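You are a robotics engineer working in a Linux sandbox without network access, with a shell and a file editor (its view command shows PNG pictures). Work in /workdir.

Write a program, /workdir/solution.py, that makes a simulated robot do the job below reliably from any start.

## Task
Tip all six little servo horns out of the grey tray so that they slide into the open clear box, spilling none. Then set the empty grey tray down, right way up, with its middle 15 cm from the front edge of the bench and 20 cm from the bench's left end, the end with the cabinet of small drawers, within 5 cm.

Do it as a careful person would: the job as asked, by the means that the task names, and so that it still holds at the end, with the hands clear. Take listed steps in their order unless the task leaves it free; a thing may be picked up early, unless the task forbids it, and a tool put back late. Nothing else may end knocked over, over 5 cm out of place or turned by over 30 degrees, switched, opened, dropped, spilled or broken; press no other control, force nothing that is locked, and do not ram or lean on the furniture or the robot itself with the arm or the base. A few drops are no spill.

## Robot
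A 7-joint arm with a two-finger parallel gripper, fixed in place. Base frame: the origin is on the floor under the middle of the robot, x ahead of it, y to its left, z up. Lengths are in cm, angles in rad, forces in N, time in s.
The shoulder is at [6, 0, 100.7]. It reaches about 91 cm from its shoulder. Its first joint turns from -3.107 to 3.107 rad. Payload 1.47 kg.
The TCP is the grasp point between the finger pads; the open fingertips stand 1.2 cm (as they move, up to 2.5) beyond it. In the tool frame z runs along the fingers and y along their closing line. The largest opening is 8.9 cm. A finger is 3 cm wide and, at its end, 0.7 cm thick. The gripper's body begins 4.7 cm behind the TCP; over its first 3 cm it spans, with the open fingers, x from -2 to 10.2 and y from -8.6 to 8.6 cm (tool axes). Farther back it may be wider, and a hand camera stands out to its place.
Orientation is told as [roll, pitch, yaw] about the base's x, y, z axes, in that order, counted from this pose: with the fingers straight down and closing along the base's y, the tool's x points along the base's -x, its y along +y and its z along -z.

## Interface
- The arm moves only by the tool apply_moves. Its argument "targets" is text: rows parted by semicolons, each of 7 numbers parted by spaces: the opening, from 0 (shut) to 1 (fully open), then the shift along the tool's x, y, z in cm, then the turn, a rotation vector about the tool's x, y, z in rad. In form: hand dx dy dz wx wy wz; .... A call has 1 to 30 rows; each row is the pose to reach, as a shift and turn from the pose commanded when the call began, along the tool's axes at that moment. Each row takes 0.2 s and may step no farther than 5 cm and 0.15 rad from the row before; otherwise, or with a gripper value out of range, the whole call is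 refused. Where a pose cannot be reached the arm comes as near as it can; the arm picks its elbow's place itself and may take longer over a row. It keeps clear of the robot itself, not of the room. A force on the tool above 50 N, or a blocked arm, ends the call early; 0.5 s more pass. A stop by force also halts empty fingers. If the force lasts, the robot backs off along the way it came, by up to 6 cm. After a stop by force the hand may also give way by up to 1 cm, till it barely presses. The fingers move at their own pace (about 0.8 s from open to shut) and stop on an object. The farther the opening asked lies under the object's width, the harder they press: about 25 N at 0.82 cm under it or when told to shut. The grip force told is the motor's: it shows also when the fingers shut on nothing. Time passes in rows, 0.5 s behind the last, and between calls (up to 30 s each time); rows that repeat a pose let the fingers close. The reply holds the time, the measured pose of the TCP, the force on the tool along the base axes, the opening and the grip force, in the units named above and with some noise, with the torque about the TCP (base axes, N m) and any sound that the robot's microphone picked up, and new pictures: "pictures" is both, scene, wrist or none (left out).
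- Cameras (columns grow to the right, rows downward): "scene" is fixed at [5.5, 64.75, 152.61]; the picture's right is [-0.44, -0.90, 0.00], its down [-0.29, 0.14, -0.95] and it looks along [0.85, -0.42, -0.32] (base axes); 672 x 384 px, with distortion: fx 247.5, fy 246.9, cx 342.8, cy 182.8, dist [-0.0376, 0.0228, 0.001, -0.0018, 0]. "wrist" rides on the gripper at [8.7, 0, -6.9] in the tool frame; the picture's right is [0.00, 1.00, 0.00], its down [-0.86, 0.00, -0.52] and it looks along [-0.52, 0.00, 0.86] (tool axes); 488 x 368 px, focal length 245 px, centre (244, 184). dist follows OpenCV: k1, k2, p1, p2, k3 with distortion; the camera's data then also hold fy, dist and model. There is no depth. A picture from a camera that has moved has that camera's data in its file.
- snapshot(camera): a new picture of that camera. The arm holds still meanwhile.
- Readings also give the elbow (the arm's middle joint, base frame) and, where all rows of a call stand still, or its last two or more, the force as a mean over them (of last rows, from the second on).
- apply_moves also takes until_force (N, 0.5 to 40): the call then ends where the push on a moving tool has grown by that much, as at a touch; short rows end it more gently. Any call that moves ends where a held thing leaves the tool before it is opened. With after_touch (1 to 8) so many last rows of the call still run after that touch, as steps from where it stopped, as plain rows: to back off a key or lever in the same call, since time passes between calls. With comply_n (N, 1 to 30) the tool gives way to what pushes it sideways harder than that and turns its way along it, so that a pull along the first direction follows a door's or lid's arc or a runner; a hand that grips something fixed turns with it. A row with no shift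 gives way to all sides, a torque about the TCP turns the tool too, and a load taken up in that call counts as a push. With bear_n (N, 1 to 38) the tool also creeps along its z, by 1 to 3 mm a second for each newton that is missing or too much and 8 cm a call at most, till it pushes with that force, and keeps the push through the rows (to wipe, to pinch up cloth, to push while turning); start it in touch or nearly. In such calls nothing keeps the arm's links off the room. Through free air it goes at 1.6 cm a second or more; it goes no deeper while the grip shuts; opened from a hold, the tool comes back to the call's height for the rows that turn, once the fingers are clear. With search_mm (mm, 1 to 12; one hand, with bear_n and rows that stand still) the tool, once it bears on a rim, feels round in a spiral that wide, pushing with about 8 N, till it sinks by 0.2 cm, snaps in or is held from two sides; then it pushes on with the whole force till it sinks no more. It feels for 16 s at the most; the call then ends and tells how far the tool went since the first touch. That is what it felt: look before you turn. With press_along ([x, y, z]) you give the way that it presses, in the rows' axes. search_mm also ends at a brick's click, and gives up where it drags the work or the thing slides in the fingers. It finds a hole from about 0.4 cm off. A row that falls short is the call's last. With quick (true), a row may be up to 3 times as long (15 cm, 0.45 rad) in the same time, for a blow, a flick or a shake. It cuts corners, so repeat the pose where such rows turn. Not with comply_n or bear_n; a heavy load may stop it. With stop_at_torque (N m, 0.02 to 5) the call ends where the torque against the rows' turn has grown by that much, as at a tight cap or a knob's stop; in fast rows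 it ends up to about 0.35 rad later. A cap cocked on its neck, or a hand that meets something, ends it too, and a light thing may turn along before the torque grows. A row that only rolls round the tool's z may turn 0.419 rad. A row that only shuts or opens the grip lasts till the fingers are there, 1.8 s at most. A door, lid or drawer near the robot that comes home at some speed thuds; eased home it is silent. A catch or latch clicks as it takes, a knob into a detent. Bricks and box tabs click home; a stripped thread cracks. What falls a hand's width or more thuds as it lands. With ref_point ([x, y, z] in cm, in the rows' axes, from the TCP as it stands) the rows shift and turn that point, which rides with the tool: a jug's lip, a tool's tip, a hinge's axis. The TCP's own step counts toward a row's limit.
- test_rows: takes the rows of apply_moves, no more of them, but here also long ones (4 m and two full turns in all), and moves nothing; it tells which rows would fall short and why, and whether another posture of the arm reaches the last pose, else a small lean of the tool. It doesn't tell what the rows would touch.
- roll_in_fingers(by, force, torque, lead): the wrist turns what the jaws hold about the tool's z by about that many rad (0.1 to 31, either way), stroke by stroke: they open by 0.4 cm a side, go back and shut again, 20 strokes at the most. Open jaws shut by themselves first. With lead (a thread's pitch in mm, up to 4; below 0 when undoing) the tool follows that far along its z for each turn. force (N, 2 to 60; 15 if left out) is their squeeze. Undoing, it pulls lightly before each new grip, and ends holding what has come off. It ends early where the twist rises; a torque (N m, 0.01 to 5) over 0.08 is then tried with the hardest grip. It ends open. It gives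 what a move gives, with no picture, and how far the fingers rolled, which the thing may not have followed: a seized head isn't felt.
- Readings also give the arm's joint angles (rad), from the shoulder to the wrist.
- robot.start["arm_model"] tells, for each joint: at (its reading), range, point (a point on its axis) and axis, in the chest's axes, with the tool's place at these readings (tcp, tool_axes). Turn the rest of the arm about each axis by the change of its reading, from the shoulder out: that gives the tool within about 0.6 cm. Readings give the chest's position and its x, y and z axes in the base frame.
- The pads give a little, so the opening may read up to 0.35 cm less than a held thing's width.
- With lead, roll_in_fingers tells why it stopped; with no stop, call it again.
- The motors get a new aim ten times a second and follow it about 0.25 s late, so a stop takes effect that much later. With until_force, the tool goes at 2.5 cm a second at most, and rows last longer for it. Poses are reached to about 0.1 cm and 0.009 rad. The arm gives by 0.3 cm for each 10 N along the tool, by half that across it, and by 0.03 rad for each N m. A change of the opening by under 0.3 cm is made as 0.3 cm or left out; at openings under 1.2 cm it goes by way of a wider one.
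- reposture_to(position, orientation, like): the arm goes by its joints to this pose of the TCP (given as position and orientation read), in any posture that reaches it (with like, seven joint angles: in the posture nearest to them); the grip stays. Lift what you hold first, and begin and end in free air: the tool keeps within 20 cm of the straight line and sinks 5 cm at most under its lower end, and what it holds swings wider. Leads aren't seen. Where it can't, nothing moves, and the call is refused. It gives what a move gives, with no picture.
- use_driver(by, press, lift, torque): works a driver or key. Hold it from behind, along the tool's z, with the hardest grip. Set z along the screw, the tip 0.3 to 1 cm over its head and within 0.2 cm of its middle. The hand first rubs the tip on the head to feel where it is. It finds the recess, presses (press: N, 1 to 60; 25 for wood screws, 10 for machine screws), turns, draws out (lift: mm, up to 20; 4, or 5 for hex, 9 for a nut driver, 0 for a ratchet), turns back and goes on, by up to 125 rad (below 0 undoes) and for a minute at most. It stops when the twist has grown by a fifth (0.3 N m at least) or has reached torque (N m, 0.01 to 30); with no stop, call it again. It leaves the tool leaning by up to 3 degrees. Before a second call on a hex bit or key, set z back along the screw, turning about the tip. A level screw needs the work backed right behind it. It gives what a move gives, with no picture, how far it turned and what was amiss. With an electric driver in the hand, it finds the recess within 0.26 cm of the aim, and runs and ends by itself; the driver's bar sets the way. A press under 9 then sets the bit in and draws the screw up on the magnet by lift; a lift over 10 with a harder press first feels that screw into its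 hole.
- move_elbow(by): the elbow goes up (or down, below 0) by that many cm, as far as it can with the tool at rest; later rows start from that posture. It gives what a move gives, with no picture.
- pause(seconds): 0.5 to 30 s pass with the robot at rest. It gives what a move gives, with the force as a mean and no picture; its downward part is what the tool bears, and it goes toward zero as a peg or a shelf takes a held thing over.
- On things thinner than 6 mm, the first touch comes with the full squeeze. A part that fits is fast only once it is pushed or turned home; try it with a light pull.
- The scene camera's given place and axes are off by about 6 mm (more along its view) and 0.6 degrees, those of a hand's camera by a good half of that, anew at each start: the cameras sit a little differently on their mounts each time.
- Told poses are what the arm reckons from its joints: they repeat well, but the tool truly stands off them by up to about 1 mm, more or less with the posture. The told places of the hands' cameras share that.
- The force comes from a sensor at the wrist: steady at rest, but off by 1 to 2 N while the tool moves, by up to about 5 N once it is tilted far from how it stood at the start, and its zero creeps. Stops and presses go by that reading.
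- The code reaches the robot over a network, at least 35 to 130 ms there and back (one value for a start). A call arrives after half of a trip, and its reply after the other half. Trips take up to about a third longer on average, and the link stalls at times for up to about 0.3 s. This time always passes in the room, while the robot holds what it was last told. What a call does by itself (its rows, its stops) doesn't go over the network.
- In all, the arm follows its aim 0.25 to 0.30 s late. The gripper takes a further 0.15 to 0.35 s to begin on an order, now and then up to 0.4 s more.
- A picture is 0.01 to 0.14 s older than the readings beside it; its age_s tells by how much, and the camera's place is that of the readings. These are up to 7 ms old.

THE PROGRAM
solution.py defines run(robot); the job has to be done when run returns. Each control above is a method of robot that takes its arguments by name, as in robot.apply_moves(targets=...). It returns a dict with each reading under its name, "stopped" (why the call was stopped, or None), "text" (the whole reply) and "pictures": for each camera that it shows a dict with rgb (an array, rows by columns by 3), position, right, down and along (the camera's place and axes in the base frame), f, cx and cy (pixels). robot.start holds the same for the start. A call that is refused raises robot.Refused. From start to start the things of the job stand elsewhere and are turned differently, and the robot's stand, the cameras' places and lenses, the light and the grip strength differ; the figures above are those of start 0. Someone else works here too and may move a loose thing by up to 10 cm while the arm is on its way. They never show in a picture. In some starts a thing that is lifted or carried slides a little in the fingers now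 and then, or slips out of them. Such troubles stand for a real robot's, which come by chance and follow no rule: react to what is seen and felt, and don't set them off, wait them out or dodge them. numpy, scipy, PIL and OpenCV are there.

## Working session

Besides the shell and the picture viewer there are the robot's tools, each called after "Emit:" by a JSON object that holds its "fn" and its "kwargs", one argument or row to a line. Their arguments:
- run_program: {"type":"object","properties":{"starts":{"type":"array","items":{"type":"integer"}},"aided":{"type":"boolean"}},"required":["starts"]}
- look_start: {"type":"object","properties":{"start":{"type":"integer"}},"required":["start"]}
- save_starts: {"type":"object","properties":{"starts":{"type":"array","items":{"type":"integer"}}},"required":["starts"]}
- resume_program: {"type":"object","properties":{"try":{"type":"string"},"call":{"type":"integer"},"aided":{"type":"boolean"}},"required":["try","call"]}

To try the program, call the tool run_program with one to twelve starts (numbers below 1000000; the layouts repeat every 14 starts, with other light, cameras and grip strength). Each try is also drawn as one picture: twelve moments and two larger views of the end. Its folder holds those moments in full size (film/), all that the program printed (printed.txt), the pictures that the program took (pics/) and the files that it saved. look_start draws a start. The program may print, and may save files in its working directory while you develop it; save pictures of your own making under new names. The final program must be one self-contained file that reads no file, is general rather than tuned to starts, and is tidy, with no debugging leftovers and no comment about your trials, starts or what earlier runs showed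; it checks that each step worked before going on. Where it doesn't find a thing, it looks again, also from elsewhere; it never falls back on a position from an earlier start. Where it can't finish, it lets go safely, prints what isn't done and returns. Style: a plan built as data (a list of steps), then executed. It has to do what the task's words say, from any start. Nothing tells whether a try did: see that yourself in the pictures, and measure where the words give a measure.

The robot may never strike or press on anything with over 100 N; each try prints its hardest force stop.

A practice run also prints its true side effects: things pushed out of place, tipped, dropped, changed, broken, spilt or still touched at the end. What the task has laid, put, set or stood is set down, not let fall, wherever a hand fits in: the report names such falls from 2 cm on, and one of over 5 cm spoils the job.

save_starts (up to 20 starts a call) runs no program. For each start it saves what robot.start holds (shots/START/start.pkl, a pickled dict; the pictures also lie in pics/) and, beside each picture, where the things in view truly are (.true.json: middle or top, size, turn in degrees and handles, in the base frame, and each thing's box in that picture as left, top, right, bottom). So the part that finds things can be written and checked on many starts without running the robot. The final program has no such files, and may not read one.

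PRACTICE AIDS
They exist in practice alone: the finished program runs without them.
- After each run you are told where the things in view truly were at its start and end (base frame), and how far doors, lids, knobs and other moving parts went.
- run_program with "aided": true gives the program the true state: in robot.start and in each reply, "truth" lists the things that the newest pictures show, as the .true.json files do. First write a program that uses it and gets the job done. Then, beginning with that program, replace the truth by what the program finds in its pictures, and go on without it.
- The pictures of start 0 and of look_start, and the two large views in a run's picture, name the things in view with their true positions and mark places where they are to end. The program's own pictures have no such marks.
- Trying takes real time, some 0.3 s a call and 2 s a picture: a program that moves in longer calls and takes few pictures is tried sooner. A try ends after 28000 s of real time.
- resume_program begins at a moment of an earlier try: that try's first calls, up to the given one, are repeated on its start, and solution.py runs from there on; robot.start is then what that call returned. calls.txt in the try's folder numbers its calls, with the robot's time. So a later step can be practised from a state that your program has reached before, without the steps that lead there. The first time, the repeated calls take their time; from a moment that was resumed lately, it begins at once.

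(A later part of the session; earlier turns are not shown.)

View /workdir/a.png

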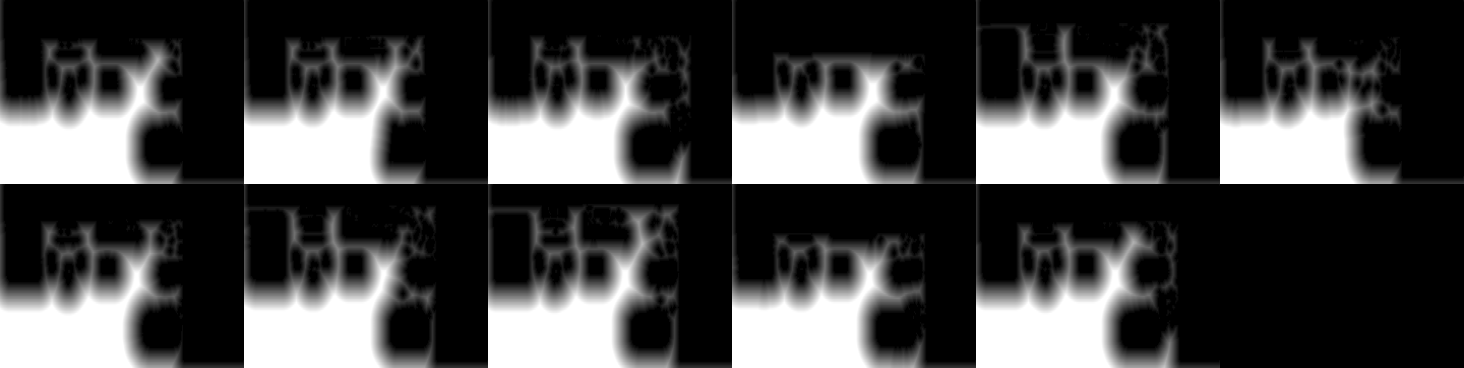

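```bash
cd /workdir && ls && cat build.sh && cat src/00_head.py src/10_geometry.py
```

```text
a.png
b.png
build.sh
inhand.py
kin.py
log.txt
pics
runs
s0.png
sheet.py
shots
solution.py
src
start0
t_col.py
t_hand.py
t_horn.py
t_plan.py
t_vis.py
tools_m.py
w0.png
w1.png
cd /workdir
python3 - "$@" <<'P'
import sys,glob
parts=[open(f).read().strip('\n') for f in sorted(glob.glob('src/[0-9]*.py'))]
s='\n\n\n'.join(parts)+'\n'
if len(sys.argv)>1: s+=open('src/x_debug.py').read()
open('solution.py','w').write(s)
P
python3 -c "import solution"
"""Tip the servo horns from the grey tray into the clear box, then put the tray in its place.

Lengths are in cm and angles in rad. The frame of the tray and of the box has its origin in the
middle of the underside, x along the long side and z up.
"""
import itertools
from collections import namedtuple

import cv2
import numpy as np
from scipy import ndimage
from scipy.spatial.transform import Rotation

X, Y, Z = np.eye(3)
DEGREE = np.pi / 180

# The job and its things.
GOAL_FROM_FRONT, GOAL_FROM_LEFT = 15.0, 20.0
HORN_COUNT = 6
TRAY = (15.0, 10.0, 2.2)
TRAY_WALL = 0.4
BOX = (16.2, 9.0, 6.1)

# The hand, in tool axes.
FINGERS_DOWN = np.diag([-1.0, 1.0, -1.0])
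FINGER_CORNER = np.array([-1.5, 0.0, 2.5])
FINGERS_OUTLINE = [[1.7, side * y, z] for side in (1, -1)  # as the camera sees them when nearly shut
                   for y, z in [(1.9, 2.9), (2.6, -0.3), (3.2, -2.2), (6.5, -4.0), (9.0, -5.5)][::side]]
CAMERA_PLACE = np.array([8.7, 0.0, -6.9])
SIGHT_LEAN = 0.285   # between the fingers and a line of sight that passes well clear of them
HAND_BALLS = np.array([  # x, y, z and radius of the balls that enclose it behind the fingers
    [0, 2.2, -2.5, 2.0], [0, -2.2, -2.5, 2.0], [0, 4.0, -6.5, 2.3], [0, -4.0, -6.5, 2.3],
    [0, 0, -8, 3.8], [0, 2, -12, 4.2], [0, -2, -12, 4.2], [0, 0, -17, 4.8], [0, 0, -22, 5.0],
    [-4.5, 0, -10.5, 2.8], [6, 0, -10.5, 1.5], [9.3, 0, -7.9, 2.2]])
LINK_RADIUS = 5.5

# ---------------------------------------------------------------- geometry

def turn(axis, angle):
    """Rotations (..., 3, 3) about one axis, by an angle or an array of angles."""
    x, y, z = axis
    k = np.array([[0, -z, y], [z, 0, -x], [-y, x, 0]], float)
    angle = np.asarray(angle, float)[..., None, None]
    return np.eye(3) + np.sin(angle) * k + (1 - np.cos(angle)) * (k @ k)


def frame(rotation, origin):
    """Poses (..., 4, 4) from rotations and origins."""
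    origin = np.asarray(origin, float)
    pose = np.zeros(np.broadcast_shapes(rotation.shape[:-2], origin.shape[:-1]) + (4, 4))
    pose[..., :3, :3] = rotation
    pose[..., :3, 3] = origin
    pose[..., 3, 3] = 1
    return pose


def carried(pose, points):
    """Points (n, 3) given in a frame, in the axes that the frame's pose is given in."""
    return np.asarray(points, float) @ np.swapaxes(pose[..., :3, :3], -1, -2) + pose[..., None, :3, 3]


def shifted(pose, by):
    return frame(pose[..., :3, :3], pose[..., :3, 3] + by)


def standing(x, y, z, yaw):
    return frame(turn(Z, yaw), [x, y, z])


def yaw_of(pose):
    return np.arctan2(pose[1, 0], pose[0, 0])


def wrapped(angle, period=2 * np.pi):
    return (angle + period / 2) % period - period / 2


def rotvec(rotation):
    flat = Rotation.from_matrix(rotation.reshape(-1, 3, 3)).as_rotvec()
    return flat.reshape(rotation.shape[:-1])


def apart(a, b):
    """Distance and angle between two poses."""
    return (np.linalg.norm(b[:3, 3] - a[:3, 3]),
            np.linalg.norm(rotvec(a[:3, :3].T @ b[:3, :3])))


def between(a, b, count):
    """The count poses that lead evenly from a (left out) to b."""
    part = np.arange(1, count + 1)[:, None] / count
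    spin = Rotation.from_rotvec(part * rotvec(a[:3, :3].T @ b[:3, :3])).as_matrix()
    return frame(a[:3, :3] @ spin, a[:3, 3] + part * (b[:3, 3] - a[:3, 3]))


def block_corners(size):
    return np.array(list(itertools.product((-0.5, 0.5), (-0.5, 0.5), (0, 1)))) * size


def gap_to_block(points, pose, size):
    """Distance of points from a block that stands on the origin of pose; below 0 inside."""
    local = (points - pose[:3, 3]) @ pose[:3, :3] - [0, 0, size[2] / 2]
    out = np.abs(local) - np.array(size) / 2
    return np.linalg.norm(np.maximum(out, 0), axis=-1) + np.minimum(out.max(axis=-1), 0)


class Kinematics:
    """Foretells the arm's joints along many tool paths at once."""

    def __init__(self, start):
        model = start["arm_model"]
        chest = frame(np.array(start["chest axes"]).T, start["chest position"])
        self.at = np.array(model["at"])
        self.limits = np.array(model["range"])
        self.points = carried(chest, model["point"])
        axes = np.array(model["axis"]) @ chest[:3, :3].T
        self.axes = axes / np.linalg.norm(axes, axis=1, keepdims=True)
        self.tool = chest @ frame(np.array(model["tool_axes"]).T, model["tcp"])
        bent = np.tile(self.at, (100, 1))
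        bent[:, 3] = np.linspace(*self.limits[3], 100)
        self.span = np.linalg.norm(self.forward(bent)[1][:, 5] - self.points[0], axis=1).max()

    def forward(self, joints):
        """Tool poses (n, 4, 4), joint places and joint axes (n, 7, 3) for joints (n, 7)."""
        pose = np.tile(np.eye(4), (len(joints), 1, 1))
        places, axes = [], []
        for point, axis, angle in zip(self.points, self.axes, (joints - self.at).T):
            places.append(pose[:, :3, :3] @ point + pose[:, :3, 3])
            axes.append(pose[:, :3, :3] @ axis)
            spin = turn(axis, angle)
            pose = pose @ frame(spin, point - spin @ point)
        return pose @ self.tool, np.stack(places, 1), np.stack(axes, 1)

    def follow(self, joints, paths):
        """Joints, joint places and misses (cm) along paths (n, m, 4, 4), by least joint motion."""
        lever = 30.0
        joints = np.broadcast_to(joints, (len(paths), 7)).copy()
        pose, places, axes = self.forward(joints)
        trace = []
        for aim in np.swapaxes(paths, 0, 1):
            for _ in range(3):
                spin = np.cross(pose[:, :3, :3], aim[:, :3, :3], axis=1).sum(axis=2) / 2
                error = np.hstack([aim[:, :3, 3] - pose[:, :3, 3], lever * spin])
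                effect = np.concatenate([np.cross(axes, pose[:, None, :3, 3] - places), lever * axes], 2)
                gram = np.swapaxes(effect, 1, 2) @ effect + 0.5 * np.eye(6)
                change = (effect @ np.linalg.solve(gram, error[..., None]))[..., 0]
                joints = np.clip(joints + np.clip(change, -0.4, 0.4), *self.limits.T)
                pose, places, axes = self.forward(joints)
            trace.append((joints, places, np.linalg.norm(error, axis=1)))
        return [np.stack(column, 1) for column in zip(*trace)]

    def relaxed(self, pose):
        """Joints for a tool pose with the elbow up and the hand's camera outward; None if out of reach."""
        ahead, left, _ = pose[:3, 3] - self.points[0]
        seed = np.array([[np.arctan2(left, ahead), 0.2, 0, 1.7, 0, 1.0, 0]])
        angles, _, misses = self.follow(seed, between(self.forward(seed)[0][0], pose, 16)[None])
        room = np.minimum(angles[0, -1] - self.limits[:, 0], self.limits[:, 1] - angles[0, -1]).min()
        wrist = self.forward(angles[:, -1])[1][0, 5]
        slack = self.span - np.linalg.norm(wrist - self.points[0])
        return angles[0, -1] if misses[0, -1] < 0.1 and room > 0.1 and slack > 0.8 else None
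```

```bash
cd /workdir && cat src/20_vision.py
```

```text
# ---------------------------------------------------------------- vision

Kind = namedtuple("Kind", "name size rounding taper blue spread")   # blue: how much bluer than the wood
TRAY_KIND = Kind("grey tray", TRAY, 0.7, 0.0, 0.35, 0.17)
BOX_KIND = Kind("clear box", BOX, 2.4, 0.8, 0.16, 0.13)
Sighting = namedtuple("Sighting", "pose score")


class View:
    """A picture of the hand's camera, as maps of log blueness and log brightness."""

    def __init__(self, picture, tool, mount_error=np.zeros(3)):
        axes = np.column_stack([picture[name] for name in ("right", "down", "along")])
        self.camera = frame(axes, picture["position"] + tool[:3, :3] @ mount_error)
        self.tool = tool
        self.focal = picture["f"]
        self.centre = np.array([picture["cx"], picture["cy"]]) - 0.5
        rgb = cv2.GaussianBlur(picture["rgb"].astype(np.float32), (0, 0), 1.0) + 8
        self.blue = np.log(rgb[..., 2] / rgb[..., 0])
        self.light = np.log(rgb.mean(axis=2))
        self.hide(self.pixels(carried(tool, FINGERS_OUTLINE)))

    def hide(self, polygon):
        hidden = cv2.fillPoly(np.zeros(self.blue.shape, np.uint8), [polygon.astype(np.int32)], 1) > 0
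        self.blue[hidden] = self.light[hidden] = np.nan

    def hide_thing(self, pose, size, margin):
        corners = block_corners(np.add(size, 2 * margin)) - margin * Z
        self.hide(cv2.convexHull(self.pixels(carried(pose, corners)).astype(np.int32)))

    def pixels(self, points):
        local = (points - self.camera[:3, 3]) @ self.camera[:3, :3]
        return self.centre + self.focal * local[..., :2] / np.maximum(local[..., 2:], 1e-3)

    def at(self, channel, points):
        """The values of a map at points of the room; nan where these aren't seen."""
        place = self.pixels(points)
        return ndimage.map_coordinates(channel, [place[..., 1], place[..., 0]], order=1, cval=np.nan)


def grid(*ranges):
    return np.stack(np.meshgrid(*ranges, indexing="ij"), axis=-1)


def level_grid(middle, half_x, half_y, step):
    return middle + grid(np.arange(-half_x, half_x, step), np.arange(-half_y, half_y, step), [0.0])[:, :, 0]


def outline(kind, spacing):
    """Points round a thing's rim, at height 0, and their outward normals."""
    half = np.array(kind.size[:2]) / 2 - kind.rounding
    points, normals = [], []
    for quarter in range(4):
        spin = turn(Z, quarter * np.pi / 2)
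        out, along = half[quarter % 2], half[1 - quarter % 2]
        for across in np.linspace(-along, along, int(2 * along / spacing) + 2):
            points.append(spin @ [out, across, 0])
            normals.append(spin @ X)
        points.append(spin @ [out, along, 0])
        normals.append(spin @ turn(Z, np.pi / 4) @ X)
    return np.array(points) + kind.rounding * np.array(normals), np.array(normals)


def mean_seen(values, least):
    """The mean along the last axis; a share of at least least counts, seen or not."""
    seen = np.isfinite(values).sum(axis=-1)
    return np.nansum(values, axis=-1) / np.maximum(seen, least * values.shape[-1])


def silhouette_score(view, wood, kind, poses, band, least=0.7):
    """From 0 to 1: how well a thing at these poses stands out from the wood, band cm to each side."""
    rim, normals = outline(kind, max(2.5 * band, 0.6))
    top, foot = rim + kind.size[2] * Z, rim - kind.taper * normals
    inside, outside = (np.minimum(*(view.at(view.blue, carried(poses, edge + way * band * normals))
                                    for edge in (top, foot))) - wood for way in (-1, 1))
    likeness = np.exp(-((inside - kind.blue) / kind.spread) ** 4)
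    return mean_seen(likeness * np.tanh(1.5 * (inside - outside) / kind.blue), least)


def climb(score, values, steps, halvings):
    """Climb to the nearest top of score(values (n, k)); gives the values and their score."""
    values, steps = np.array(values, float), np.array(steps, float)
    moves = np.array(list(itertools.product(*[(0, -1, 1) if step else (0,) for step in steps])))
    for _ in range(60):
        scores = score(values + moves * steps)
        best = scores.argmax()
        values = values + moves[best] * steps
        if best == 0:
            if not halvings:
                break
            halvings, steps = halvings - 1, steps / 2
    return values, scores[best]


def upright(values):
    return frame(turn(Z, values[..., 3]), values[..., :3])


def refine(view, wood, kind, pose, free_height=False, least=0.7):
    """Fit an upright thing to the picture, from a pose within a cm or two of it."""
    values = np.r_[pose[:3, 3], yaw_of(pose)]
    finest = 1.8 * np.linalg.norm(view.camera[:3, 3] - values[:3]) / view.focal
    for band, halvings in ((1.0, 0), (max(0.5, finest), 0), (finest, 3)):
        steps = band * np.array([0.5, 0.5, free_height, 0.07])
        values, score = climb(lambda v: silhouette_score(view, wood, kind, upright(v), band, least),
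                              values, steps, halvings)
    return Sighting(upright(values), score)


def search(view, wood, kind, middle, half_x, half_y):
    """The best match for an upright thing within a level rectangle."""
    values = grid(np.arange(-half_x, half_x + 1, 1.5), np.arange(-half_y, half_y + 1, 1.5), [0.0],
                  np.arange(0, 180, 15) * DEGREE).reshape(-1, 4) + np.r_[middle, 0]
    scores = np.concatenate([silhouette_score(view, wood, kind, upright(part), 1.2)
                             for part in np.array_split(values, len(values) // 4000 + 1)])
    sightings = []
    for _ in range(4):
        best = values[scores.argmax()]
        sightings.append(refine(view, wood, kind, upright(best)))
        scores[(np.linalg.norm(values[:, :2] - best[:2], axis=1) < 3)
               & (np.abs(wrapped(values[:, 3] - best[3], np.pi)) < 0.5)] = -1
    return max(sightings, key=lambda sighting: sighting.score)


def wood_blueness(view):
    """The bench top is the least blue of the large surfaces."""
    seen = view.blue[np.isfinite(view.blue)]
    return float(np.median(seen[seen < np.percentile(seen, 12) + 0.06]))


def bench_height(views, wood):
    """The height at which two pictures of the bench's grain agree best, and how well they do."""
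    middle = (views[0].camera[:3, 3] + views[1].camera[:3, 3]) / 2

    def agreement(height):
        points = level_grid(np.r_[middle[:2] + [10, 0], height], 25, 35, 0.3)
        grains, bare = [], True
        for view in views:
            light = view.at(view.light, points)
            bare = bare & ndimage.binary_erosion(view.at(view.blue, points) < wood + 0.08, iterations=4)
            light = np.nan_to_num(light)
            grains.append(np.clip(light - ndimage.gaussian_filter(light, 2), -0.03, 0.03))
        return np.corrcoef(grains[0][bare], grains[1][bare])[0, 1] if bare.sum() > 2000 else 0.0

    heights = np.arange(middle[2] - 75, middle[2] - 30, 0.5)
    scores = np.array([agreement(height) for height in heights])
    return heights[scores.argmax()], scores.max()


def edge_line(along, across):
    """Slope and offset of the line that most points lie on, and how many they are."""
    offsets = across - np.linspace(-0.4, 0.4, 81)[:, None] * along
    near = (np.abs(offsets[:, None, :] - offsets[:, ::5, None]) < 0.6).reshape(-1, len(along))
    near = near[near.sum(axis=1).argmax()]
    return (*np.polyfit(along[near], across[near], 1), near.sum())


def find_bench(view, wood, height):
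    """The bench's frame: at its front left top corner, x to the back. None unless both edges show."""
    step = 0.4
    points = level_grid(np.r_[view.camera[:2, 3], height], 45, 60, step)
    blue = view.at(view.blue, points) - wood
    parts, count = ndimage.label(ndimage.binary_opening(blue < 0.085, iterations=2))
    if not count:
        return None
    top = parts == 1 + np.bincount(parts.ravel())[1:].argmax()
    seen = np.isfinite(blue)
    rows, columns = top.argmax(axis=0), top.shape[1] - 1 - top[:, ::-1].argmax(axis=1)
    front = [points[r, c] for c, r in enumerate(rows) if r > 3 and seen[r - 4, c]]
    left = [points[r, c] for r, c in enumerate(columns) if c + 4 < top.shape[1] and seen[r, c + 4]]
    if min(len(front), len(left)) < 15 / step:
        return None
    front, left = np.array(front), np.array(left)
    lean, ahead, on_front = edge_line(front[:, 1], front[:, 0])
    skew, aside, on_left = edge_line(left[:, 0], left[:, 1])
    if min(on_front, on_left) < 15 / step or abs(lean + skew) > 0.08:
        return None
    corner = np.linalg.solve([[1, -lean], [-skew, 1]], [ahead, aside])
    return standing(*corner, height, -np.arctan(lean))


def rim_score(view, poses, band):
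    """From 0 to 1: how well the tray's pale rim shows at these poses, before any background."""
    rim, normals = outline(TRAY_KIND, max(2.5 * band, 0.4))
    rim = rim + TRAY[2] * Z

    def step(channel, inner, outer):
        return (view.at(channel, carried(poses, rim + inner * normals))
                - view.at(channel, carried(poses, rim + outer * normals)))

    outer_edge = np.hypot(step(view.blue, -band, band) / 0.15, step(view.light, -band, band) / 0.5)
    inner_edge = step(view.light, min(band - TRAY_WALL, -TRAY_WALL / 2), -TRAY_WALL - band) / 0.2
    return mean_seen(0.7 * np.tanh(outer_edge) + 0.3 * np.tanh(inner_edge), least=0.5)


def find_in_hand(view, grip):
    """The tray's pose in the fingers, which let it slide and turn only in the plane of their pads."""
    pinch = carried(grip, [FINGER_CORNER])[0] + Z
    expected = view.tool @ np.linalg.inv(grip)

    def poses(values):
        spin = turn(Y, values[..., 3]) @ turn(X, values[..., 4])
        return expected @ frame(spin, pinch + values[..., :3] - spin @ pinch)

    values = grid(np.arange(-1.8, 1.9, 0.3), [0.0], np.arange(-1.8, 1.0, 0.3),
                  np.arange(-36, 37, 3) * DEGREE, [0.0]).reshape(-1, 5)
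    scores = rim_score(view, poses(values), 0.3)
    fits = []
    for guess in values[np.argsort(-scores)[:6]]:
        guess, _ = climb(lambda v: rim_score(view, poses(v), 0.2), guess, [0.1, 0.1, 0.1, 0.02, 0], 0)
        fits.append(climb(lambda v: rim_score(view, poses(v), 0.12), guess, [0.06, 0.06, 0.06, 0.01, 0], 1))
    best, score = max(fits, key=lambda fit: fit[1])
    return Sighting(poses(best), score)


def horn_spots(view, tray):
    """Points (n, 3) in the tray's frame, one a square mm, at which a black or a white horn shows."""
    half = np.array(TRAY[:2]) / 2 - TRAY_WALL
    points = level_grid(0.6 * Z, *(half - 0.15), 0.1)
    room = carried(tray, points)
    light, blue = view.at(view.light, room), view.at(view.blue, room)
    eye = carried(np.linalg.inv(tray), [view.camera[:3, 3]])[0]
    at_rim = points + (eye - points) * (TRAY[2] - 0.6) / (eye[2] - 0.6)
    seen = np.isfinite(light) & np.all(np.abs(at_rim[..., :2]) < half - 0.25, axis=-1)
    if not seen.any():
        return points[seen]
    light = np.where(seen, light, np.median(light[seen]))
    above_floor = light - ndimage.median_filter(light, 25)
    spots = (above_floor < -0.6) | ((above_floor > 0.1) & (blue < np.median(blue[seen]) - 0.09))
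    parts, count = ndimage.label(spots & seen)
    return points[(parts > 0) & (np.bincount(parts.ravel()) >= 20)[parts]]


class Clutter:
    """Where on the bench there is something other than bare wood and the known things."""
    STEP = 0.5

    def __init__(self, views, wood, bench, known):
        self.bench = bench
        local = grid(np.arange(0, 60, self.STEP), -np.arange(0, 120, self.STEP), [0.0])[:, :, 0]
        points = carried(bench, local)
        bare = (local[..., 0] < 2) | (local[..., 1] > -2)
        for view in views:
            blue, light = view.at(view.blue, points) - wood, view.at(view.light, points)
            plain = np.abs(blue) < 0.09
            glare = (np.abs(blue - 0.1) < 0.15) & (light > np.median(light[plain]) + 0.15)
            bare |= plain | glare
        for pose, size in known:
            bare |= gap_to_block(points, pose, size) < 3
        self.gaps = self.STEP * ndimage.distance_transform_edt(~ndimage.binary_opening(~bare))

    def gap(self, points):
        """The level distance of points from the nearest clutter."""
        cells = ((points - self.bench[:3, 3]) @ self.bench[:3, :2]) * [1, -1] / self.STEP
        within = np.clip(cells, 0, np.array(self.gaps.shape) - 1).astype(int)
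        return np.hypot(self.gaps[within[..., 0], within[..., 1]],
                        self.STEP * np.linalg.norm(np.minimum(cells, 0), axis=-1))
```

```bash
cd /workdir && cat src/30_planning.py src/40_arm.py
```

```text
# ---------------------------------------------------------------- planning

CLUTTER_HEIGHT = 6.5         # allowed for whatever else stands near the bench's front
CARRY_HEIGHT = BOX[2] + 2.5  # of the tray's underside
HOVER = 9.0                  # of the hand over its grip, for a last look
FALL_LINE = 30 * DEGREE      # between the tray's long side and the way that the horns slide
LIP_BACK = 1.5               # of the lip, behind the box's middle
TILTS = np.array([10, 50, 85, 122]) * DEGREE   # arrived, horns gathered, aimed, emptied
LIP_GAPS = np.array([2.5, 2.0, 0.9, 0.6])      # between the tray's lowest corner and the box's rim
LEANS = np.array([45, 35, 55]) * DEGREE        # of the hand at the tray's wall, the best first

Site = namedtuple("Site", "bench clutter box")
Pickup = namedtuple("Pickup", "cost tray grip")


def grip_on_wall(side, lean, along):
    """The tool's pose in the tray's frame: it pinches a long wall and leans back from the lip."""
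    rotation = turn(Y, -lean) @ turn(Z, np.pi) @ FINGERS_DOWN
    corner = np.array([along, side * (TRAY[1] - TRAY_WALL) / 2, TRAY_WALL + 0.1])
    return frame(rotation, corner - rotation @ FINGER_CORNER)


def side_of(grip):
    return np.sign(grip[1, 3])


def lean_of(grip):
    return np.arctan2(grip[0, 2], -grip[2, 2])


def depth_of(grip):
    """How far the fingers reach down the wall."""
    return TRAY[2] - carried(grip, [FINGER_CORNER])[0, 2]


def place_on_wall(side, horns):
    """The cost and the place of a pinch near the tray's balance point, clear of the horns."""
    places = np.arange(-3, 1.6, 0.25)
    near_wall = horns[side * horns[:, 1] > TRAY[1] / 2 - TRAY_WALL - 1.6]
    costs = 0.3 * np.abs(places) + 1.5 * (np.abs(near_wall[:, 0] - places[:, None]) < 0.8).any(axis=1)
    return costs.min(), places[costs.argmin()]


def lip_of(side):
    """The corner that the horns leave by, across from the grip."""
    return np.array([TRAY[0] / 2 - 0.2, -side * (TRAY[1] / 2 - 0.2), TRAY[2]])


def tipped(side, states):
    """Tray poses for states (..., 5): the lip's place, the heading of the fall line, the tilt."""
    rotation = turn(Z, states[..., 3]) @ turn(Y, states[..., 4]) @ turn(Z, side * FALL_LINE)
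    return frame(rotation, states[..., :3] - rotation @ lip_of(side))


def level_state(side, tray):
    return np.r_[carried(tray, [lip_of(side)])[0], yaw_of(tray) - side * FALL_LINE, 0.0]


def pour_states(box, headings):
    """The states (..., 4, 5) of a pour: one for each of TILTS, with the lip over the box."""
    last = headings[..., -1:]
    height = box[2, 3] + BOX[2] + LIP_GAPS + TRAY[2] * np.maximum(np.cos(TILTS), 0)
    columns = (box[0, 3] - LIP_BACK * np.cos(last), box[1, 3] - LIP_BACK * np.sin(last),
               height, headings, TILTS)
    return np.stack(np.broadcast_arrays(*columns), axis=-1)


def through(states, counts):
    """States that lead evenly through the given ones (..., k, 5), counts[i] of them on leg i."""
    legs = []
    for i, count in enumerate(counts):
        part = np.arange(1, count + 1)[:, None] / count
        legs.append(states[..., i, None, :] * (1 - part) + states[..., i + 1, None, :] * part)
    return np.concatenate(legs, axis=-2)


def heading_choices(heading, box):
    """Headings (n, 4) for a pour across the box that begins from this one, and the cost of each."""
    choices, costs = [], []
    across = yaw_of(box) + np.pi / 2
    for first in heading + np.arange(-120, 121, 30) * DEGREE:
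        nearest = first + wrapped(across - first, np.pi)
        for half_turns, skew, early in itertools.product((-1, 0, 1), (-30, -15, 0, 15, 30), (0.3, 0.65, 1)):
            last = nearest + half_turns * np.pi + skew * DEGREE
            if abs(last - first) < 170 * DEGREE:
                choices.append([first, first + early * (last - first), last, last])
                costs.append((skew / 15) ** 2 + 0.2 * abs(first - heading) + (0.9 - 0.4 * early) * abs(last - first))
    return np.array(choices), np.array(costs)


def shortfall(room, least, ample):
    """A cost that is 0 with ample room, grows as the room shrinks and is infinite below the least."""
    return np.where(room < least, np.inf, 5 * np.clip((ample - room) / (ample - least), 0, 1) ** 2)


def strain(kinematics, joints, paths, site):
    """The cost of each tool path (n, m, 4, 4) in reach and clearance, and the joints at its end."""
    angles, places, misses = kinematics.follow(joints, paths)
    shoulder, elbow, wrist, flange = kinematics.points[0], places[:, :, 3], places[:, :, 5], places[:, :, 6]
    links = np.stack([wrist, flange, (elbow + 3 * wrist) / 4, (elbow + wrist) / 2], axis=2)
    balls = np.concatenate([carried(paths, HAND_BALLS[:, :3]), links], axis=2)
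    radii = np.r_[HAND_BALLS[:, 3], [LINK_RADIUS] * links.shape[2]]
    behind_edge, _, height = np.moveaxis((balls - site.bench[:3, 3]) @ site.bench[:3, :3], -1, 0)
    limits = kinematics.limits
    rooms = (  # each with the least and with an ample amount of it
        (np.hypot(np.minimum(behind_edge, 0), np.maximum(height, 0)) - radii, 2.0, 5.0),
        (np.hypot(site.clutter.gap(balls), np.maximum(height - CLUTTER_HEIGHT, 0)) - radii, 0.0, 2.0),
        (gap_to_block(balls, site.box, BOX) - radii, 0.7, 3.0),
        (np.linalg.norm(balls[:, :, :-2, :2] - shoulder[:2], axis=-1), 17.0, 22.0),
        (np.minimum(angles - limits[:, 0], limits[:, 1] - angles), 0.08, 0.45),
        (kinematics.span - np.linalg.norm(wrist - shoulder, axis=-1), 0.3, 3.0),
        (-np.abs(np.diff(angles, axis=1)), -0.6, -0.25),
        (-misses, -0.3, -0.1))
    cost = sum(shortfall(room.reshape(len(paths), -1).min(axis=1), least, ample) for room, least, ample in rooms)
    return cost, angles[:, -1]


def footprint_room(trays, site):
    """The level gap between trays (n, 4, 4) and the box or the clutter, whichever is nearer."""
    rim = carried(trays, outline(TRAY_KIND, 1.5)[0])
    rim[..., 2] = site.box[2, 3] + BOX[2] / 2
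    return np.minimum(gap_to_block(rim, site.box, BOX), site.clutter.gap(rim)).min(axis=-1)


def lift_path(tray, site):
    """Tray poses: just off the bench, then away from its edge and from the box, then up."""
    shifts = np.array([[x, y, 1.5] for x in (0, -2, 2, 4, 6) for y in (0, -2, 2)])
    choices = shifted(tray, shifts)
    inside = (choices[:, :3, 3] - site.bench[:3, 3]) @ site.bench[:3, 0]
    costs = (2 * np.maximum(2.5 - footprint_room(choices, site), 0) + np.maximum(11 - inside, 0)
             + 0.2 * np.linalg.norm(shifts[:, :2], axis=1))
    aside = choices[costs.argmin()]
    return np.array([choices[0], aside, shifted(aside, (CARRY_HEIGHT - 1.5) * Z)])


def plan_pour(kinematics, joints, grip, tray, site):
    """The cost and the states of the best pour, for a tray that is held level at carrying height."""
    side = side_of(grip)
    now = level_state(side, tray)
    headings, costs = heading_choices(now[3], site.box)
    pours = pour_states(site.box, headings)
    states = np.concatenate([np.broadcast_to(now, (len(pours), 1, 5)), pours], axis=1)
    costs = costs + strain(kinematics, joints, tipped(side, through(states, (12, 12, 12, 6))) @ grip, site)[0]
    return costs.min(), states[costs.argmin()]


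def plan_placing(kinematics, joints, grip, tray, site):
    """The cost and the tray poses of the best way from carrying height to the goal on the bench."""
    shifts = np.array([[0, 0, 0], [-2, 0, 0], [0, 2, 0], [-2, 2, 0], [2, 2, 0]])
    turns = np.arange(-165, 166, 15) * DEGREE
    now = np.r_[tray[:2, 3], site.bench[2, 3] + CARRY_HEIGHT, yaw_of(tray)]
    ends = np.array([np.r_[goal_of(site.bench) + shift, now[3] + angle] for shift in shifts for angle in turns])
    legs = np.stack([np.broadcast_to(now, ends.shape), ends + [0, 0, CARRY_HEIGHT, 0], ends], axis=1)
    paths = upright(through(legs, (16, 4)))
    costs = (strain(kinematics, joints, paths @ grip, site)[0] + 0.5 * np.abs(ends[:, 3] - now[3])
             + np.repeat(np.linalg.norm(shifts, axis=1), len(turns))
             + shortfall(footprint_room(paths[:, -1], site), 0.7, 3.0))
    return costs.min(), paths[costs.argmin()]


def goal_of(bench):
    return carried(bench, [[GOAL_FROM_FRONT, -GOAL_FROM_LEFT, 0]])[0]


def plan_pickup(kinematics, tray, horns, site, plan_onward):
    """The grip with which the arm has most room for the lift and for what follows it, or None."""
    pickups = []
    for half_turns, side, lean in itertools.product((0, 1), (1, -1), LEANS):
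        spin = turn(Z, half_turns * np.pi)
        pose = tray @ frame(spin, [0, 0, 0])
        cost, along = place_on_wall(side, horns @ spin)
        grip = grip_on_wall(side, lean, along)
        hover = shifted(pose @ grip, HOVER * Z)
        joints = kinematics.relaxed(hover)
        if joints is None:
            continue
        lift = lift_path(pose, site)
        path = np.concatenate([between(hover, pose @ grip, 4), lift @ grip])
        more, ends = strain(kinematics, joints, path[None], site)
        if np.isfinite(more[0]):
            cost += more[0] + plan_onward(kinematics, ends[0], grip, lift[-1], site)[0]
            pickups.append(Pickup(cost + abs(lean - LEANS[0]) / (10 * DEGREE), pose, grip))
    return min((pickup for pickup in pickups if np.isfinite(pickup.cost)), key=lambda p: p.cost, default=None)
# ---------------------------------------------------------------- the arm

READY = 0.17   # the opening that fits round the tray's wall


class Trouble(Exception):
    """A step did not work out."""


def evenly(start, waypoints, step, swing):
    """Poses through the waypoints that lie less than step cm and swing rad apart."""
    poses = []
    for last, waypoint in zip([start, *waypoints], waypoints):
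        distance, angle = apart(last, waypoint)
        poses.extend(between(last, waypoint, int(max(distance / step, angle / swing)) + 1))
    return np.array(poses)


class Arm:
    """Moves the tool through poses given in the base frame."""

    def __init__(self, robot):
        self.robot = robot
        self.kinematics = Kinematics(robot.start)
        self.reading = robot.start
        self.opening = 1.0
        self.mount_error = np.zeros(3)   # of the hand's camera, in tool axes

    @property
    def tool(self):
        spin = Rotation.from_euler("xyz", self.reading["orientation"]).as_matrix()
        return frame(spin @ FINGERS_DOWN, self.reading["position"])

    @property
    def joints(self):
        return np.array(self.reading["joint angles"])

    @property
    def pinching(self):
        return self.opening == 0 and self.reading["width"] > 0.1

    def send(self, poses, **options):
        """One call of rows; gives the reason if it was stopped."""
        steps = np.linalg.inv(self.tool) @ poses
        table = np.c_[np.full(len(steps), self.opening), steps[:, :3, 3], rotvec(steps[:, :3, :3])]
        rows = "; ".join(" ".join(f"{value:.4f}" for value in row) for row in table)
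        self.reading = self.robot.apply_moves(targets=rows, **options)
        return self.reading["stopped"]

    def expect(self, pose, stopped):
        distance, angle = apart(self.tool, pose)
        if stopped or distance > 1.0 or angle > 0.06:
            raise Trouble(stopped or "the arm fell short of its aim")

    def drive(self, waypoints, step=3.0, swing=0.12):
        poses = evenly(self.tool, waypoints, step, swing)
        for batch in np.array_split(poses, -(-len(poses) // 22)):
            self.expect(batch[-1], self.send(evenly(self.tool, batch, 4.9, 0.145)))

    def feel_down(self, depth, step, force):
        """Sink by at most depth, step cm a row; True if something was touched."""
        poses = evenly(self.tool, [shifted(self.tool, -depth * Z)], step, 1.0)
        return any(self.send(batch, until_force=force) for batch in np.array_split(poses, -(-len(poses) // 30)))

    def set_opening(self, opening):
        self.opening = opening
        self.send(np.array([self.tool] * 2))

    def settle_at(self, pose):
        """Go through free air to a pose, in a relaxed posture; False if it is out of reach."""
        joints = self.kinematics.relaxed(pose)
        if joints is None:
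            return False
        angles = Rotation.from_matrix(pose[:3, :3] @ FINGERS_DOWN).as_euler("xyz")
        try:
            self.reading = self.robot.reposture_to(position=pose[:3, 3].tolist(), orientation=angles.tolist(),
                                                   like=joints.tolist())
        except self.robot.Refused:
            return False
        self.expect(pose, self.reading["stopped"])
        return True

    def view(self):
        self.reading = self.robot.snapshot(camera="wrist")
        return View(self.reading["pictures"]["wrist"], self.tool, self.mount_error)

    def look_at(self, target, distance, yaw=0.0, slant=0.0):
        """A view that has the target clear of the fingers; slant 0 is from straight above."""
        for lean in slant + np.arange(0, 0.7, 0.15):
            rotation = turn(Z, yaw) @ turn(Y, -lean - SIGHT_LEAN) @ turn(Z, np.pi) @ FINGERS_DOWN
            camera = target - distance * turn(Z, yaw) @ turn(Y, -lean) @ -Z
            if self.settle_at(frame(rotation, camera - rotation @ CAMERA_PLACE)):
                return self.view()
        raise Trouble("a place to look from is out of reach")
```

```bash
cd /workdir && cat src/50_job.py src/x_debug.py; cat sheet.py
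```

```text
# ---------------------------------------------------------------- the job

SURE = 0.6   # the score from which a thing counts as seen
SURVEY_SPOTS = [(60, 8), (68, -14), (52, 25), (72, 20), (54, -35), (45, 0)]   # x, y of the places looked at
CLOSE_LOOKS = [(0.0, 0.0), (0.7, 0.35), (-0.7, 0.35), (0.0, 0.55), (0.0, -0.2)]  # yaw, slant
CALIBRATION_LOOKS = [(1.1, 0.0), (0.0, 0.4), (-1.1, 0.0), (0.0, -0.25)]


def same_place(a, b, within):
    return (np.linalg.norm(a[:3, 3] - b[:3, 3]) < within
            and abs(wrapped(yaw_of(a) - yaw_of(b), np.pi)) < within / 7)


class Job:
    """The steps of the job, and what they have found out so far."""

    def __init__(self, robot):
        self.arm = Arm(robot)
        self.surveys = []
        self.wood = self.bench = self.site = None
        self.tray = self.horns = None
        self.calibrated = False
        self.first_grip = self.grip = None   # the tool in the tray's frame: as taken, and now
        self.way_back = []                   # tray poses that lead out of the box again
        self.box_doubted = False

    # Looking.

    def survey_view(self, index):
        """The view from high over one of the survey spots, taken when first asked for."""
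        while len(self.surveys) <= index:
            spot = np.r_[SURVEY_SPOTS[len(self.surveys)], self.arm.kinematics.points[0, 2] - 20]
            self.surveys.append(self.arm.look_at(spot, 52))
        return self.surveys[index]

    def survey_bench(self):
        self.arm.set_opening(READY)
        self.surveys = []
        self.survey_view(1)
        if self.bench is not None:
            return
        for index in range(1, len(SURVEY_SPOTS)):
            views = [self.survey_view(index - 1), self.survey_view(index)]
            self.wood = wood_blueness(views[0])
            height, agreement = bench_height(views, self.wood)
            found = [find_bench(view, self.wood, height) for view in self.surveys] if agreement > 0.4 else []
            self.bench = next((bench for bench in found if bench is not None), None)
            if self.bench is not None:
                return
        raise Trouble("the bench's front left corner was not found")

    def find(self, kind):
        """Search the bench for a thing; gives its pose and a close view of it."""
        middle = carried(self.bench, [[20, -55, 0]])[0]
        for index in range(len(SURVEY_SPOTS)):
            sighting = search(self.survey_view(index), self.wood, kind, middle, 21, 54)
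            if sighting.score > 0.4:
                found = self.find_near(kind, sighting.pose)
                if found:
                    return found
        raise Trouble(f"the {kind.name} was not found")

    def find_near(self, kind, pose):
        """Look closely from several sides, till a thing shows well where it was last seen."""
        for yaw, slant in CLOSE_LOOKS:
            view = self.arm.look_at(pose[:3, 3], 26 + kind.size[2], yaw, slant)
            sighting = search(view, self.wood, kind, pose[:3, 3], 12, 12)
            if sighting.score > SURE:
                if same_place(sighting.pose, pose, 3.0):
                    return sighting.pose, view
                pose = sighting.pose
        return None

    def calibrate_camera(self):
        """Views of the tray from several sides tell how the camera sits and how high the bench is."""
        tray, _ = self.find(TRAY_KIND)
        equations, places = [], []
        for yaw, slant in CALIBRATION_LOOKS:
            view = self.arm.look_at(tray[:3, 3], 26, yaw, slant)
            sighting = refine(view, self.wood, TRAY_KIND, tray, free_height=True)
            if sighting.score < SURE:
                raise Trouble("the tray was lost from sight")
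            equations.append(np.hstack([np.eye(3), -view.tool[:3, :3]]))
            places.append(sighting.pose[:3, 3])
        equations = np.vstack(equations + [np.hstack([np.zeros((3, 3)), 0.1 * np.eye(3)])])
        places = np.concatenate(places + [np.zeros(3)])
        solution = np.linalg.lstsq(equations, places, rcond=None)[0]
        if np.abs(equations @ solution - places).max() > 0.4:
            raise Trouble("the views of the tray disagree")
        self.bench[2, 3], self.arm.mount_error, self.calibrated = solution[2], solution[3:], True

    def find_things(self):
        box, _ = self.find(BOX_KIND)
        self.box_doubted = self.box_doubted and same_place(box, self.site.box, 0.7)
        self.tray, view = self.find(TRAY_KIND)
        self.horns = horn_spots(view, self.tray)
        clutter = Clutter(self.surveys, self.wood, self.bench, [(self.tray, TRAY), (box, BOX)])
        self.site = Site(self.bench, clutter, box)

    def check_tray_at(self, expected):
        """The standing tray's pose from where the hand is, if it hasn't been moved."""
        sighting = refine(self.arm.view(), self.wood, TRAY_KIND, expected, least=0.5)
        if sighting.score < 0.4 or not same_place(sighting.pose, expected, 1.0):
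            raise Trouble("the tray is no longer where it was")
        return sighting.pose

    def check_grip(self):
        """Measure anew how the tray sits in the fingers; gives the view."""
        view = self.arm.view()
        sighting = find_in_hand(view, self.first_grip)
        if not self.arm.pinching or sighting.score < 0.5:
            raise Trouble("the tray is not seen in the fingers")
        self.tray, self.grip = sighting.pose, np.linalg.inv(sighting.pose) @ view.tool
        return view

    def check_box(self, view):
        """What shows of the box beside the held tray must lie where the box was measured."""
        view.hide_thing(self.tray, TRAY, 0.2)
        sighting = refine(view, self.wood, BOX_KIND, self.site.box, least=0.25)
        if sighting.score > 0.45 and same_place(sighting.pose, self.site.box, 1.0):
            return
        if not self.box_doubted:
            self.box_doubted = True
            raise Trouble("the box does not show where it was")

    # Handling.

    def carry(self, trays, **pace):
        self.arm.drive(np.asarray(trays) @ self.grip, **pace)
        return self.check_grip()

    def pick_up(self):
        arm = self.arm
        onward = plan_pour if len(self.horns) else plan_placing
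        pickup = plan_pickup(arm.kinematics, self.tray, self.horns, self.site, onward)
        if pickup is None or not arm.settle_at(shifted(pickup.tray @ pickup.grip, HOVER * Z)):
            raise Trouble("no grip on the tray is within reach")
        tray = self.check_tray_at(pickup.tray)
        arm.drive([shifted(tray @ pickup.grip, 2.7 * Z)], step=2.0)
        tray = self.check_tray_at(tray)
        arm.drive([shifted(tray @ pickup.grip, 2.5 * Z)])
        if not arm.feel_down(1.7, step=0.3, force=3.0):
            arm.feel_down(1.4, step=0.08, force=2.0)
        if not 1.1 < depth_of(np.linalg.inv(tray) @ arm.tool) < 2.2:
            raise Trouble("the finger did not come down to the tray's floor")
        arm.drive([shifted(arm.tool, 0.08 * Z)])
        self.first_grip = self.grip = np.linalg.inv(tray) @ arm.tool
        arm.set_opening(0)
        if not arm.pinching or arm.reading["width"] > 2 * TRAY_WALL:
            arm.set_opening(READY)
            raise Trouble("the fingers did not shut on the bare wall")
        lift = lift_path(tray, self.site)
        self.carry(lift[:1], step=0.5)
        self.carry(lift[1:], step=1.5)

    def pour(self):
        arm, side = self.arm, side_of(self.grip)
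        cost, states = plan_pour(arm.kinematics, arm.joints, self.grip, self.tray, self.site)
        if not np.isfinite(cost):
            raise Trouble("no pour is within reach with this grip")
        self.check_box(self.carry(tipped(side, through(states[:2], [10]))))
        path = tipped(side, through(states[1:], (14, 10, 18)))
        self.way_back = [tipped(side, states[1])]
        for stage in np.split(path, [7, 14, 19, 24]):
            try:
                self.carry(stage)
            finally:
                nearest = min(range(len(stage)), key=lambda i: apart(stage[i] @ self.grip, arm.tool)[1])
                self.way_back = [*stage[:nearest][::-1], *self.way_back]
        self.horns = horn_spots(self.back_out(), self.tray)

    def back_out(self):
        """Turn the tray level again, the way that it was tipped."""
        way, self.way_back = self.way_back, []
        return self.carry([*way[:-1:2], way[-1]], swing=0.14)

    def set_down(self):
        arm = self.arm
        cost, path = plan_placing(arm.kinematics, arm.joints, self.grip, self.tray, self.site)
        if not np.isfinite(cost):
            raise Trouble("the tray's place is out of reach with this grip")
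        self.carry(path[:16])
        self.carry([shifted(path[-1], 2.0 * Z)], step=2.0)
        self.carry([shifted(path[-1], 1.0 * Z)])
        if not arm.feel_down(2.0, step=0.1, force=3.0):
            raise Trouble("the tray did not touch the bench")
        self.let_go()
        self.tray = path[-1]

    def let_go(self):
        self.arm.set_opening(READY)
        self.grip = self.first_grip = None
        self.arm.drive([shifted(self.arm.tool, 12 * Z)], step=2.0)

    def check_result(self):
        self.find_things()
        if len(self.horns):
            raise Trouble("horns are left in the tray")
        if not self.in_place():
            raise Trouble("the tray is not in its place")

    def in_place(self):
        return np.linalg.norm(self.tray[:3, 3] - goal_of(self.bench)) < 3.5

    def make_safe(self):
        """After a trouble: stand the tray on the bench if it is still held, and raise the hand."""
        if self.arm.pinching:
            if self.way_back:
                self.back_out()
            self.set_down()
        else:
            self.way_back = []
            self.let_go()


Step = namedtuple("Step", "title action needed")
PLAN = [
    Step("survey the bench", Job.survey_bench, lambda job: True),
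    Step("calibrate the hand's camera", Job.calibrate_camera, lambda job: not job.calibrated),
    Step("find the box and the tray", Job.find_things, lambda job: True),
    Step("pick up the tray", Job.pick_up, lambda job: len(job.horns) or not job.in_place()),
    Step("tip the horns into the box", Job.pour, lambda job: len(job.horns)),
    Step("set the tray down in its place", Job.set_down, lambda job: job.grip is not None),
    Step("check the result", Job.check_result, lambda job: True),
]
ATTEMPTS = 6


def run(robot):
    job = Job(robot)
    for _ in range(ATTEMPTS):
        try:
            for step in PLAN:
                if step.needed(job):
                    step.action(job)
            print("Done: the horns are in the box and the tray is in its place.")
            return
        except Trouble as trouble:
            print(f"Could not {step.title}: {trouble}.")
            try:
                job.make_safe()
            except Trouble as more:
                print(f"Could not make safe: {more}.")
    print("Not done.")


# ---- development only
import pickle as _pk, traceback as _tb
_LOG=[]; _f=open('log.txt','w'); _TAG=['']; _JOB=[None]
def _say(*a): print(*a,file=_f,flush=True)
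np.set_printoptions(precision=2,suppress=True,linewidth=170)
_view=Arm.view
def _v(self):
    v=_view(self); r=self.reading
    import sys
    fr=sys._getframe(1); names=[]
    while fr and len(names)<4:
        if not fr.f_code.co_name.startswith(('_','<')): names.append(fr.f_code.co_name)
        fr=fr.f_back
    j=_JOB[0]
    _LOG.append(dict(tag='<'.join(names),pic=r['pictures']['wrist'],truth=r.get('truth',[]),tool=self.tool,mount=self.mount_error.copy(),
        reading={a:b for a,b in r.items() if a not in('pictures','truth')},wood=j.wood,first_grip=j.first_grip,box=j.site.box if j.site else None,bench=None if j.bench is None else j.bench.copy()))
    return v
Arm.view=_v
def _tr(name):
    t=[t for t in _JOB[0].arm.reading.get('truth',[]) if t['name']==name]
    return t[0] if t else None
def _wrap(name,after):
    f=getattr(Job,name)
    def _g(self,*a,**k):
        _JOB[0]=self
        try: r=f(self,*a,**k)
        except Trouble as e:
            _say(len(_LOG),name,'TROUBLE',e,'t',self.arm.reading['time_s'],'tcp',self.arm.tool[:3,3],'q',self.arm.joints); raise
        s=after(self,r)
        if s: _say(len(_LOG),name,'t',self.arm.reading['time_s'],s)
        return r
    setattr(Job,name,_g)
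def _grip(j,r):
    t=_tr('horn tray'); c=carried(j.grip,[FINGER_CORNER])[0]
    s=f"corner {c} lean {lean_of(j.grip)/DEGREE:.0f} tilt {np.arccos(j.tray[2,2])/DEGREE:.0f} z {j.tray[2,3]:.1f} w {j.arm.reading['width']}"
    if t: s+=f" err {carried(j.tray,[[0,0,1.1]])[0]-t['centre']}"
    return s
def _find(j,r):
    return None if r is None else f"{r[0][:3,3]} {yaw_of(r[0])/DEGREE:.1f}"
_wrap('check_grip',_grip); _wrap('find_near',_find)
_wrap('survey_bench',lambda j,r:f"bench {j.bench[:3,3]} {yaw_of(j.bench):.3f}")
_wrap('calibrate_camera',lambda j,r:f"z {j.bench[2,3]:.2f} mount {j.arm.mount_error}")
_wrap('find_things',lambda j,r:f"horns {len(j.horns)}")
for _n in ('pick_up','set_down','check_result','make_safe','check_box'): _wrap(_n,lambda j,r:'ok')
_wrap('pour',lambda j,r:f"left {len(j.horns)}")
PLAN=[s._replace(action=getattr(Job,s.action.__name__)) for s in PLAN]
_pp=plan_pickup
def plan_pickup(*a):
    r=_pp(*a); _say('   pickup',None if r is None else (round(float(r.cost),2),round(yaw_of(r.tray)/DEGREE),carried(r.grip,[FINGER_CORNER])[0],round(lean_of(r.grip)/DEGREE))); return r
_run=run
def run(robot):
    try: _run(robot)
    finally: _pk.dump(_LOG,open('out.pkl','wb'))
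import pickle,sys,cv2,numpy as np
def sheet(ims,cols=4,out='a.png',scale=1):
    ims=[cv2.resize(i,(int(488*scale),int(368*scale)),interpolation=cv2.INTER_AREA) for i in ims]
    while len(ims)%cols: ims.append(ims[0]*0)
    cv2.imwrite(out,np.vstack([np.hstack(ims[i:i+cols]) for i in range(0,len(ims),cols)])[...,::-1])
if __name__=='__main__':
    L=pickle.load(open(sys.argv[1]+'/out.pkl','rb'))
    ims=[]
    for i,l in enumerate(L):
        if len(sys.argv)>2 and i not in eval(sys.argv[2]): continue
        im=l['pic']['rgb'].copy(); cv2.putText(im,f"{i} {l['tag']}",(5,20),0,0.7,(255,255,0),2); ims.append(im)
    sheet(ims,5 if len(ims)>12 else 4 if len(ims)>6 else 3,scale=0.75 if len(ims)>12 else 1)
```

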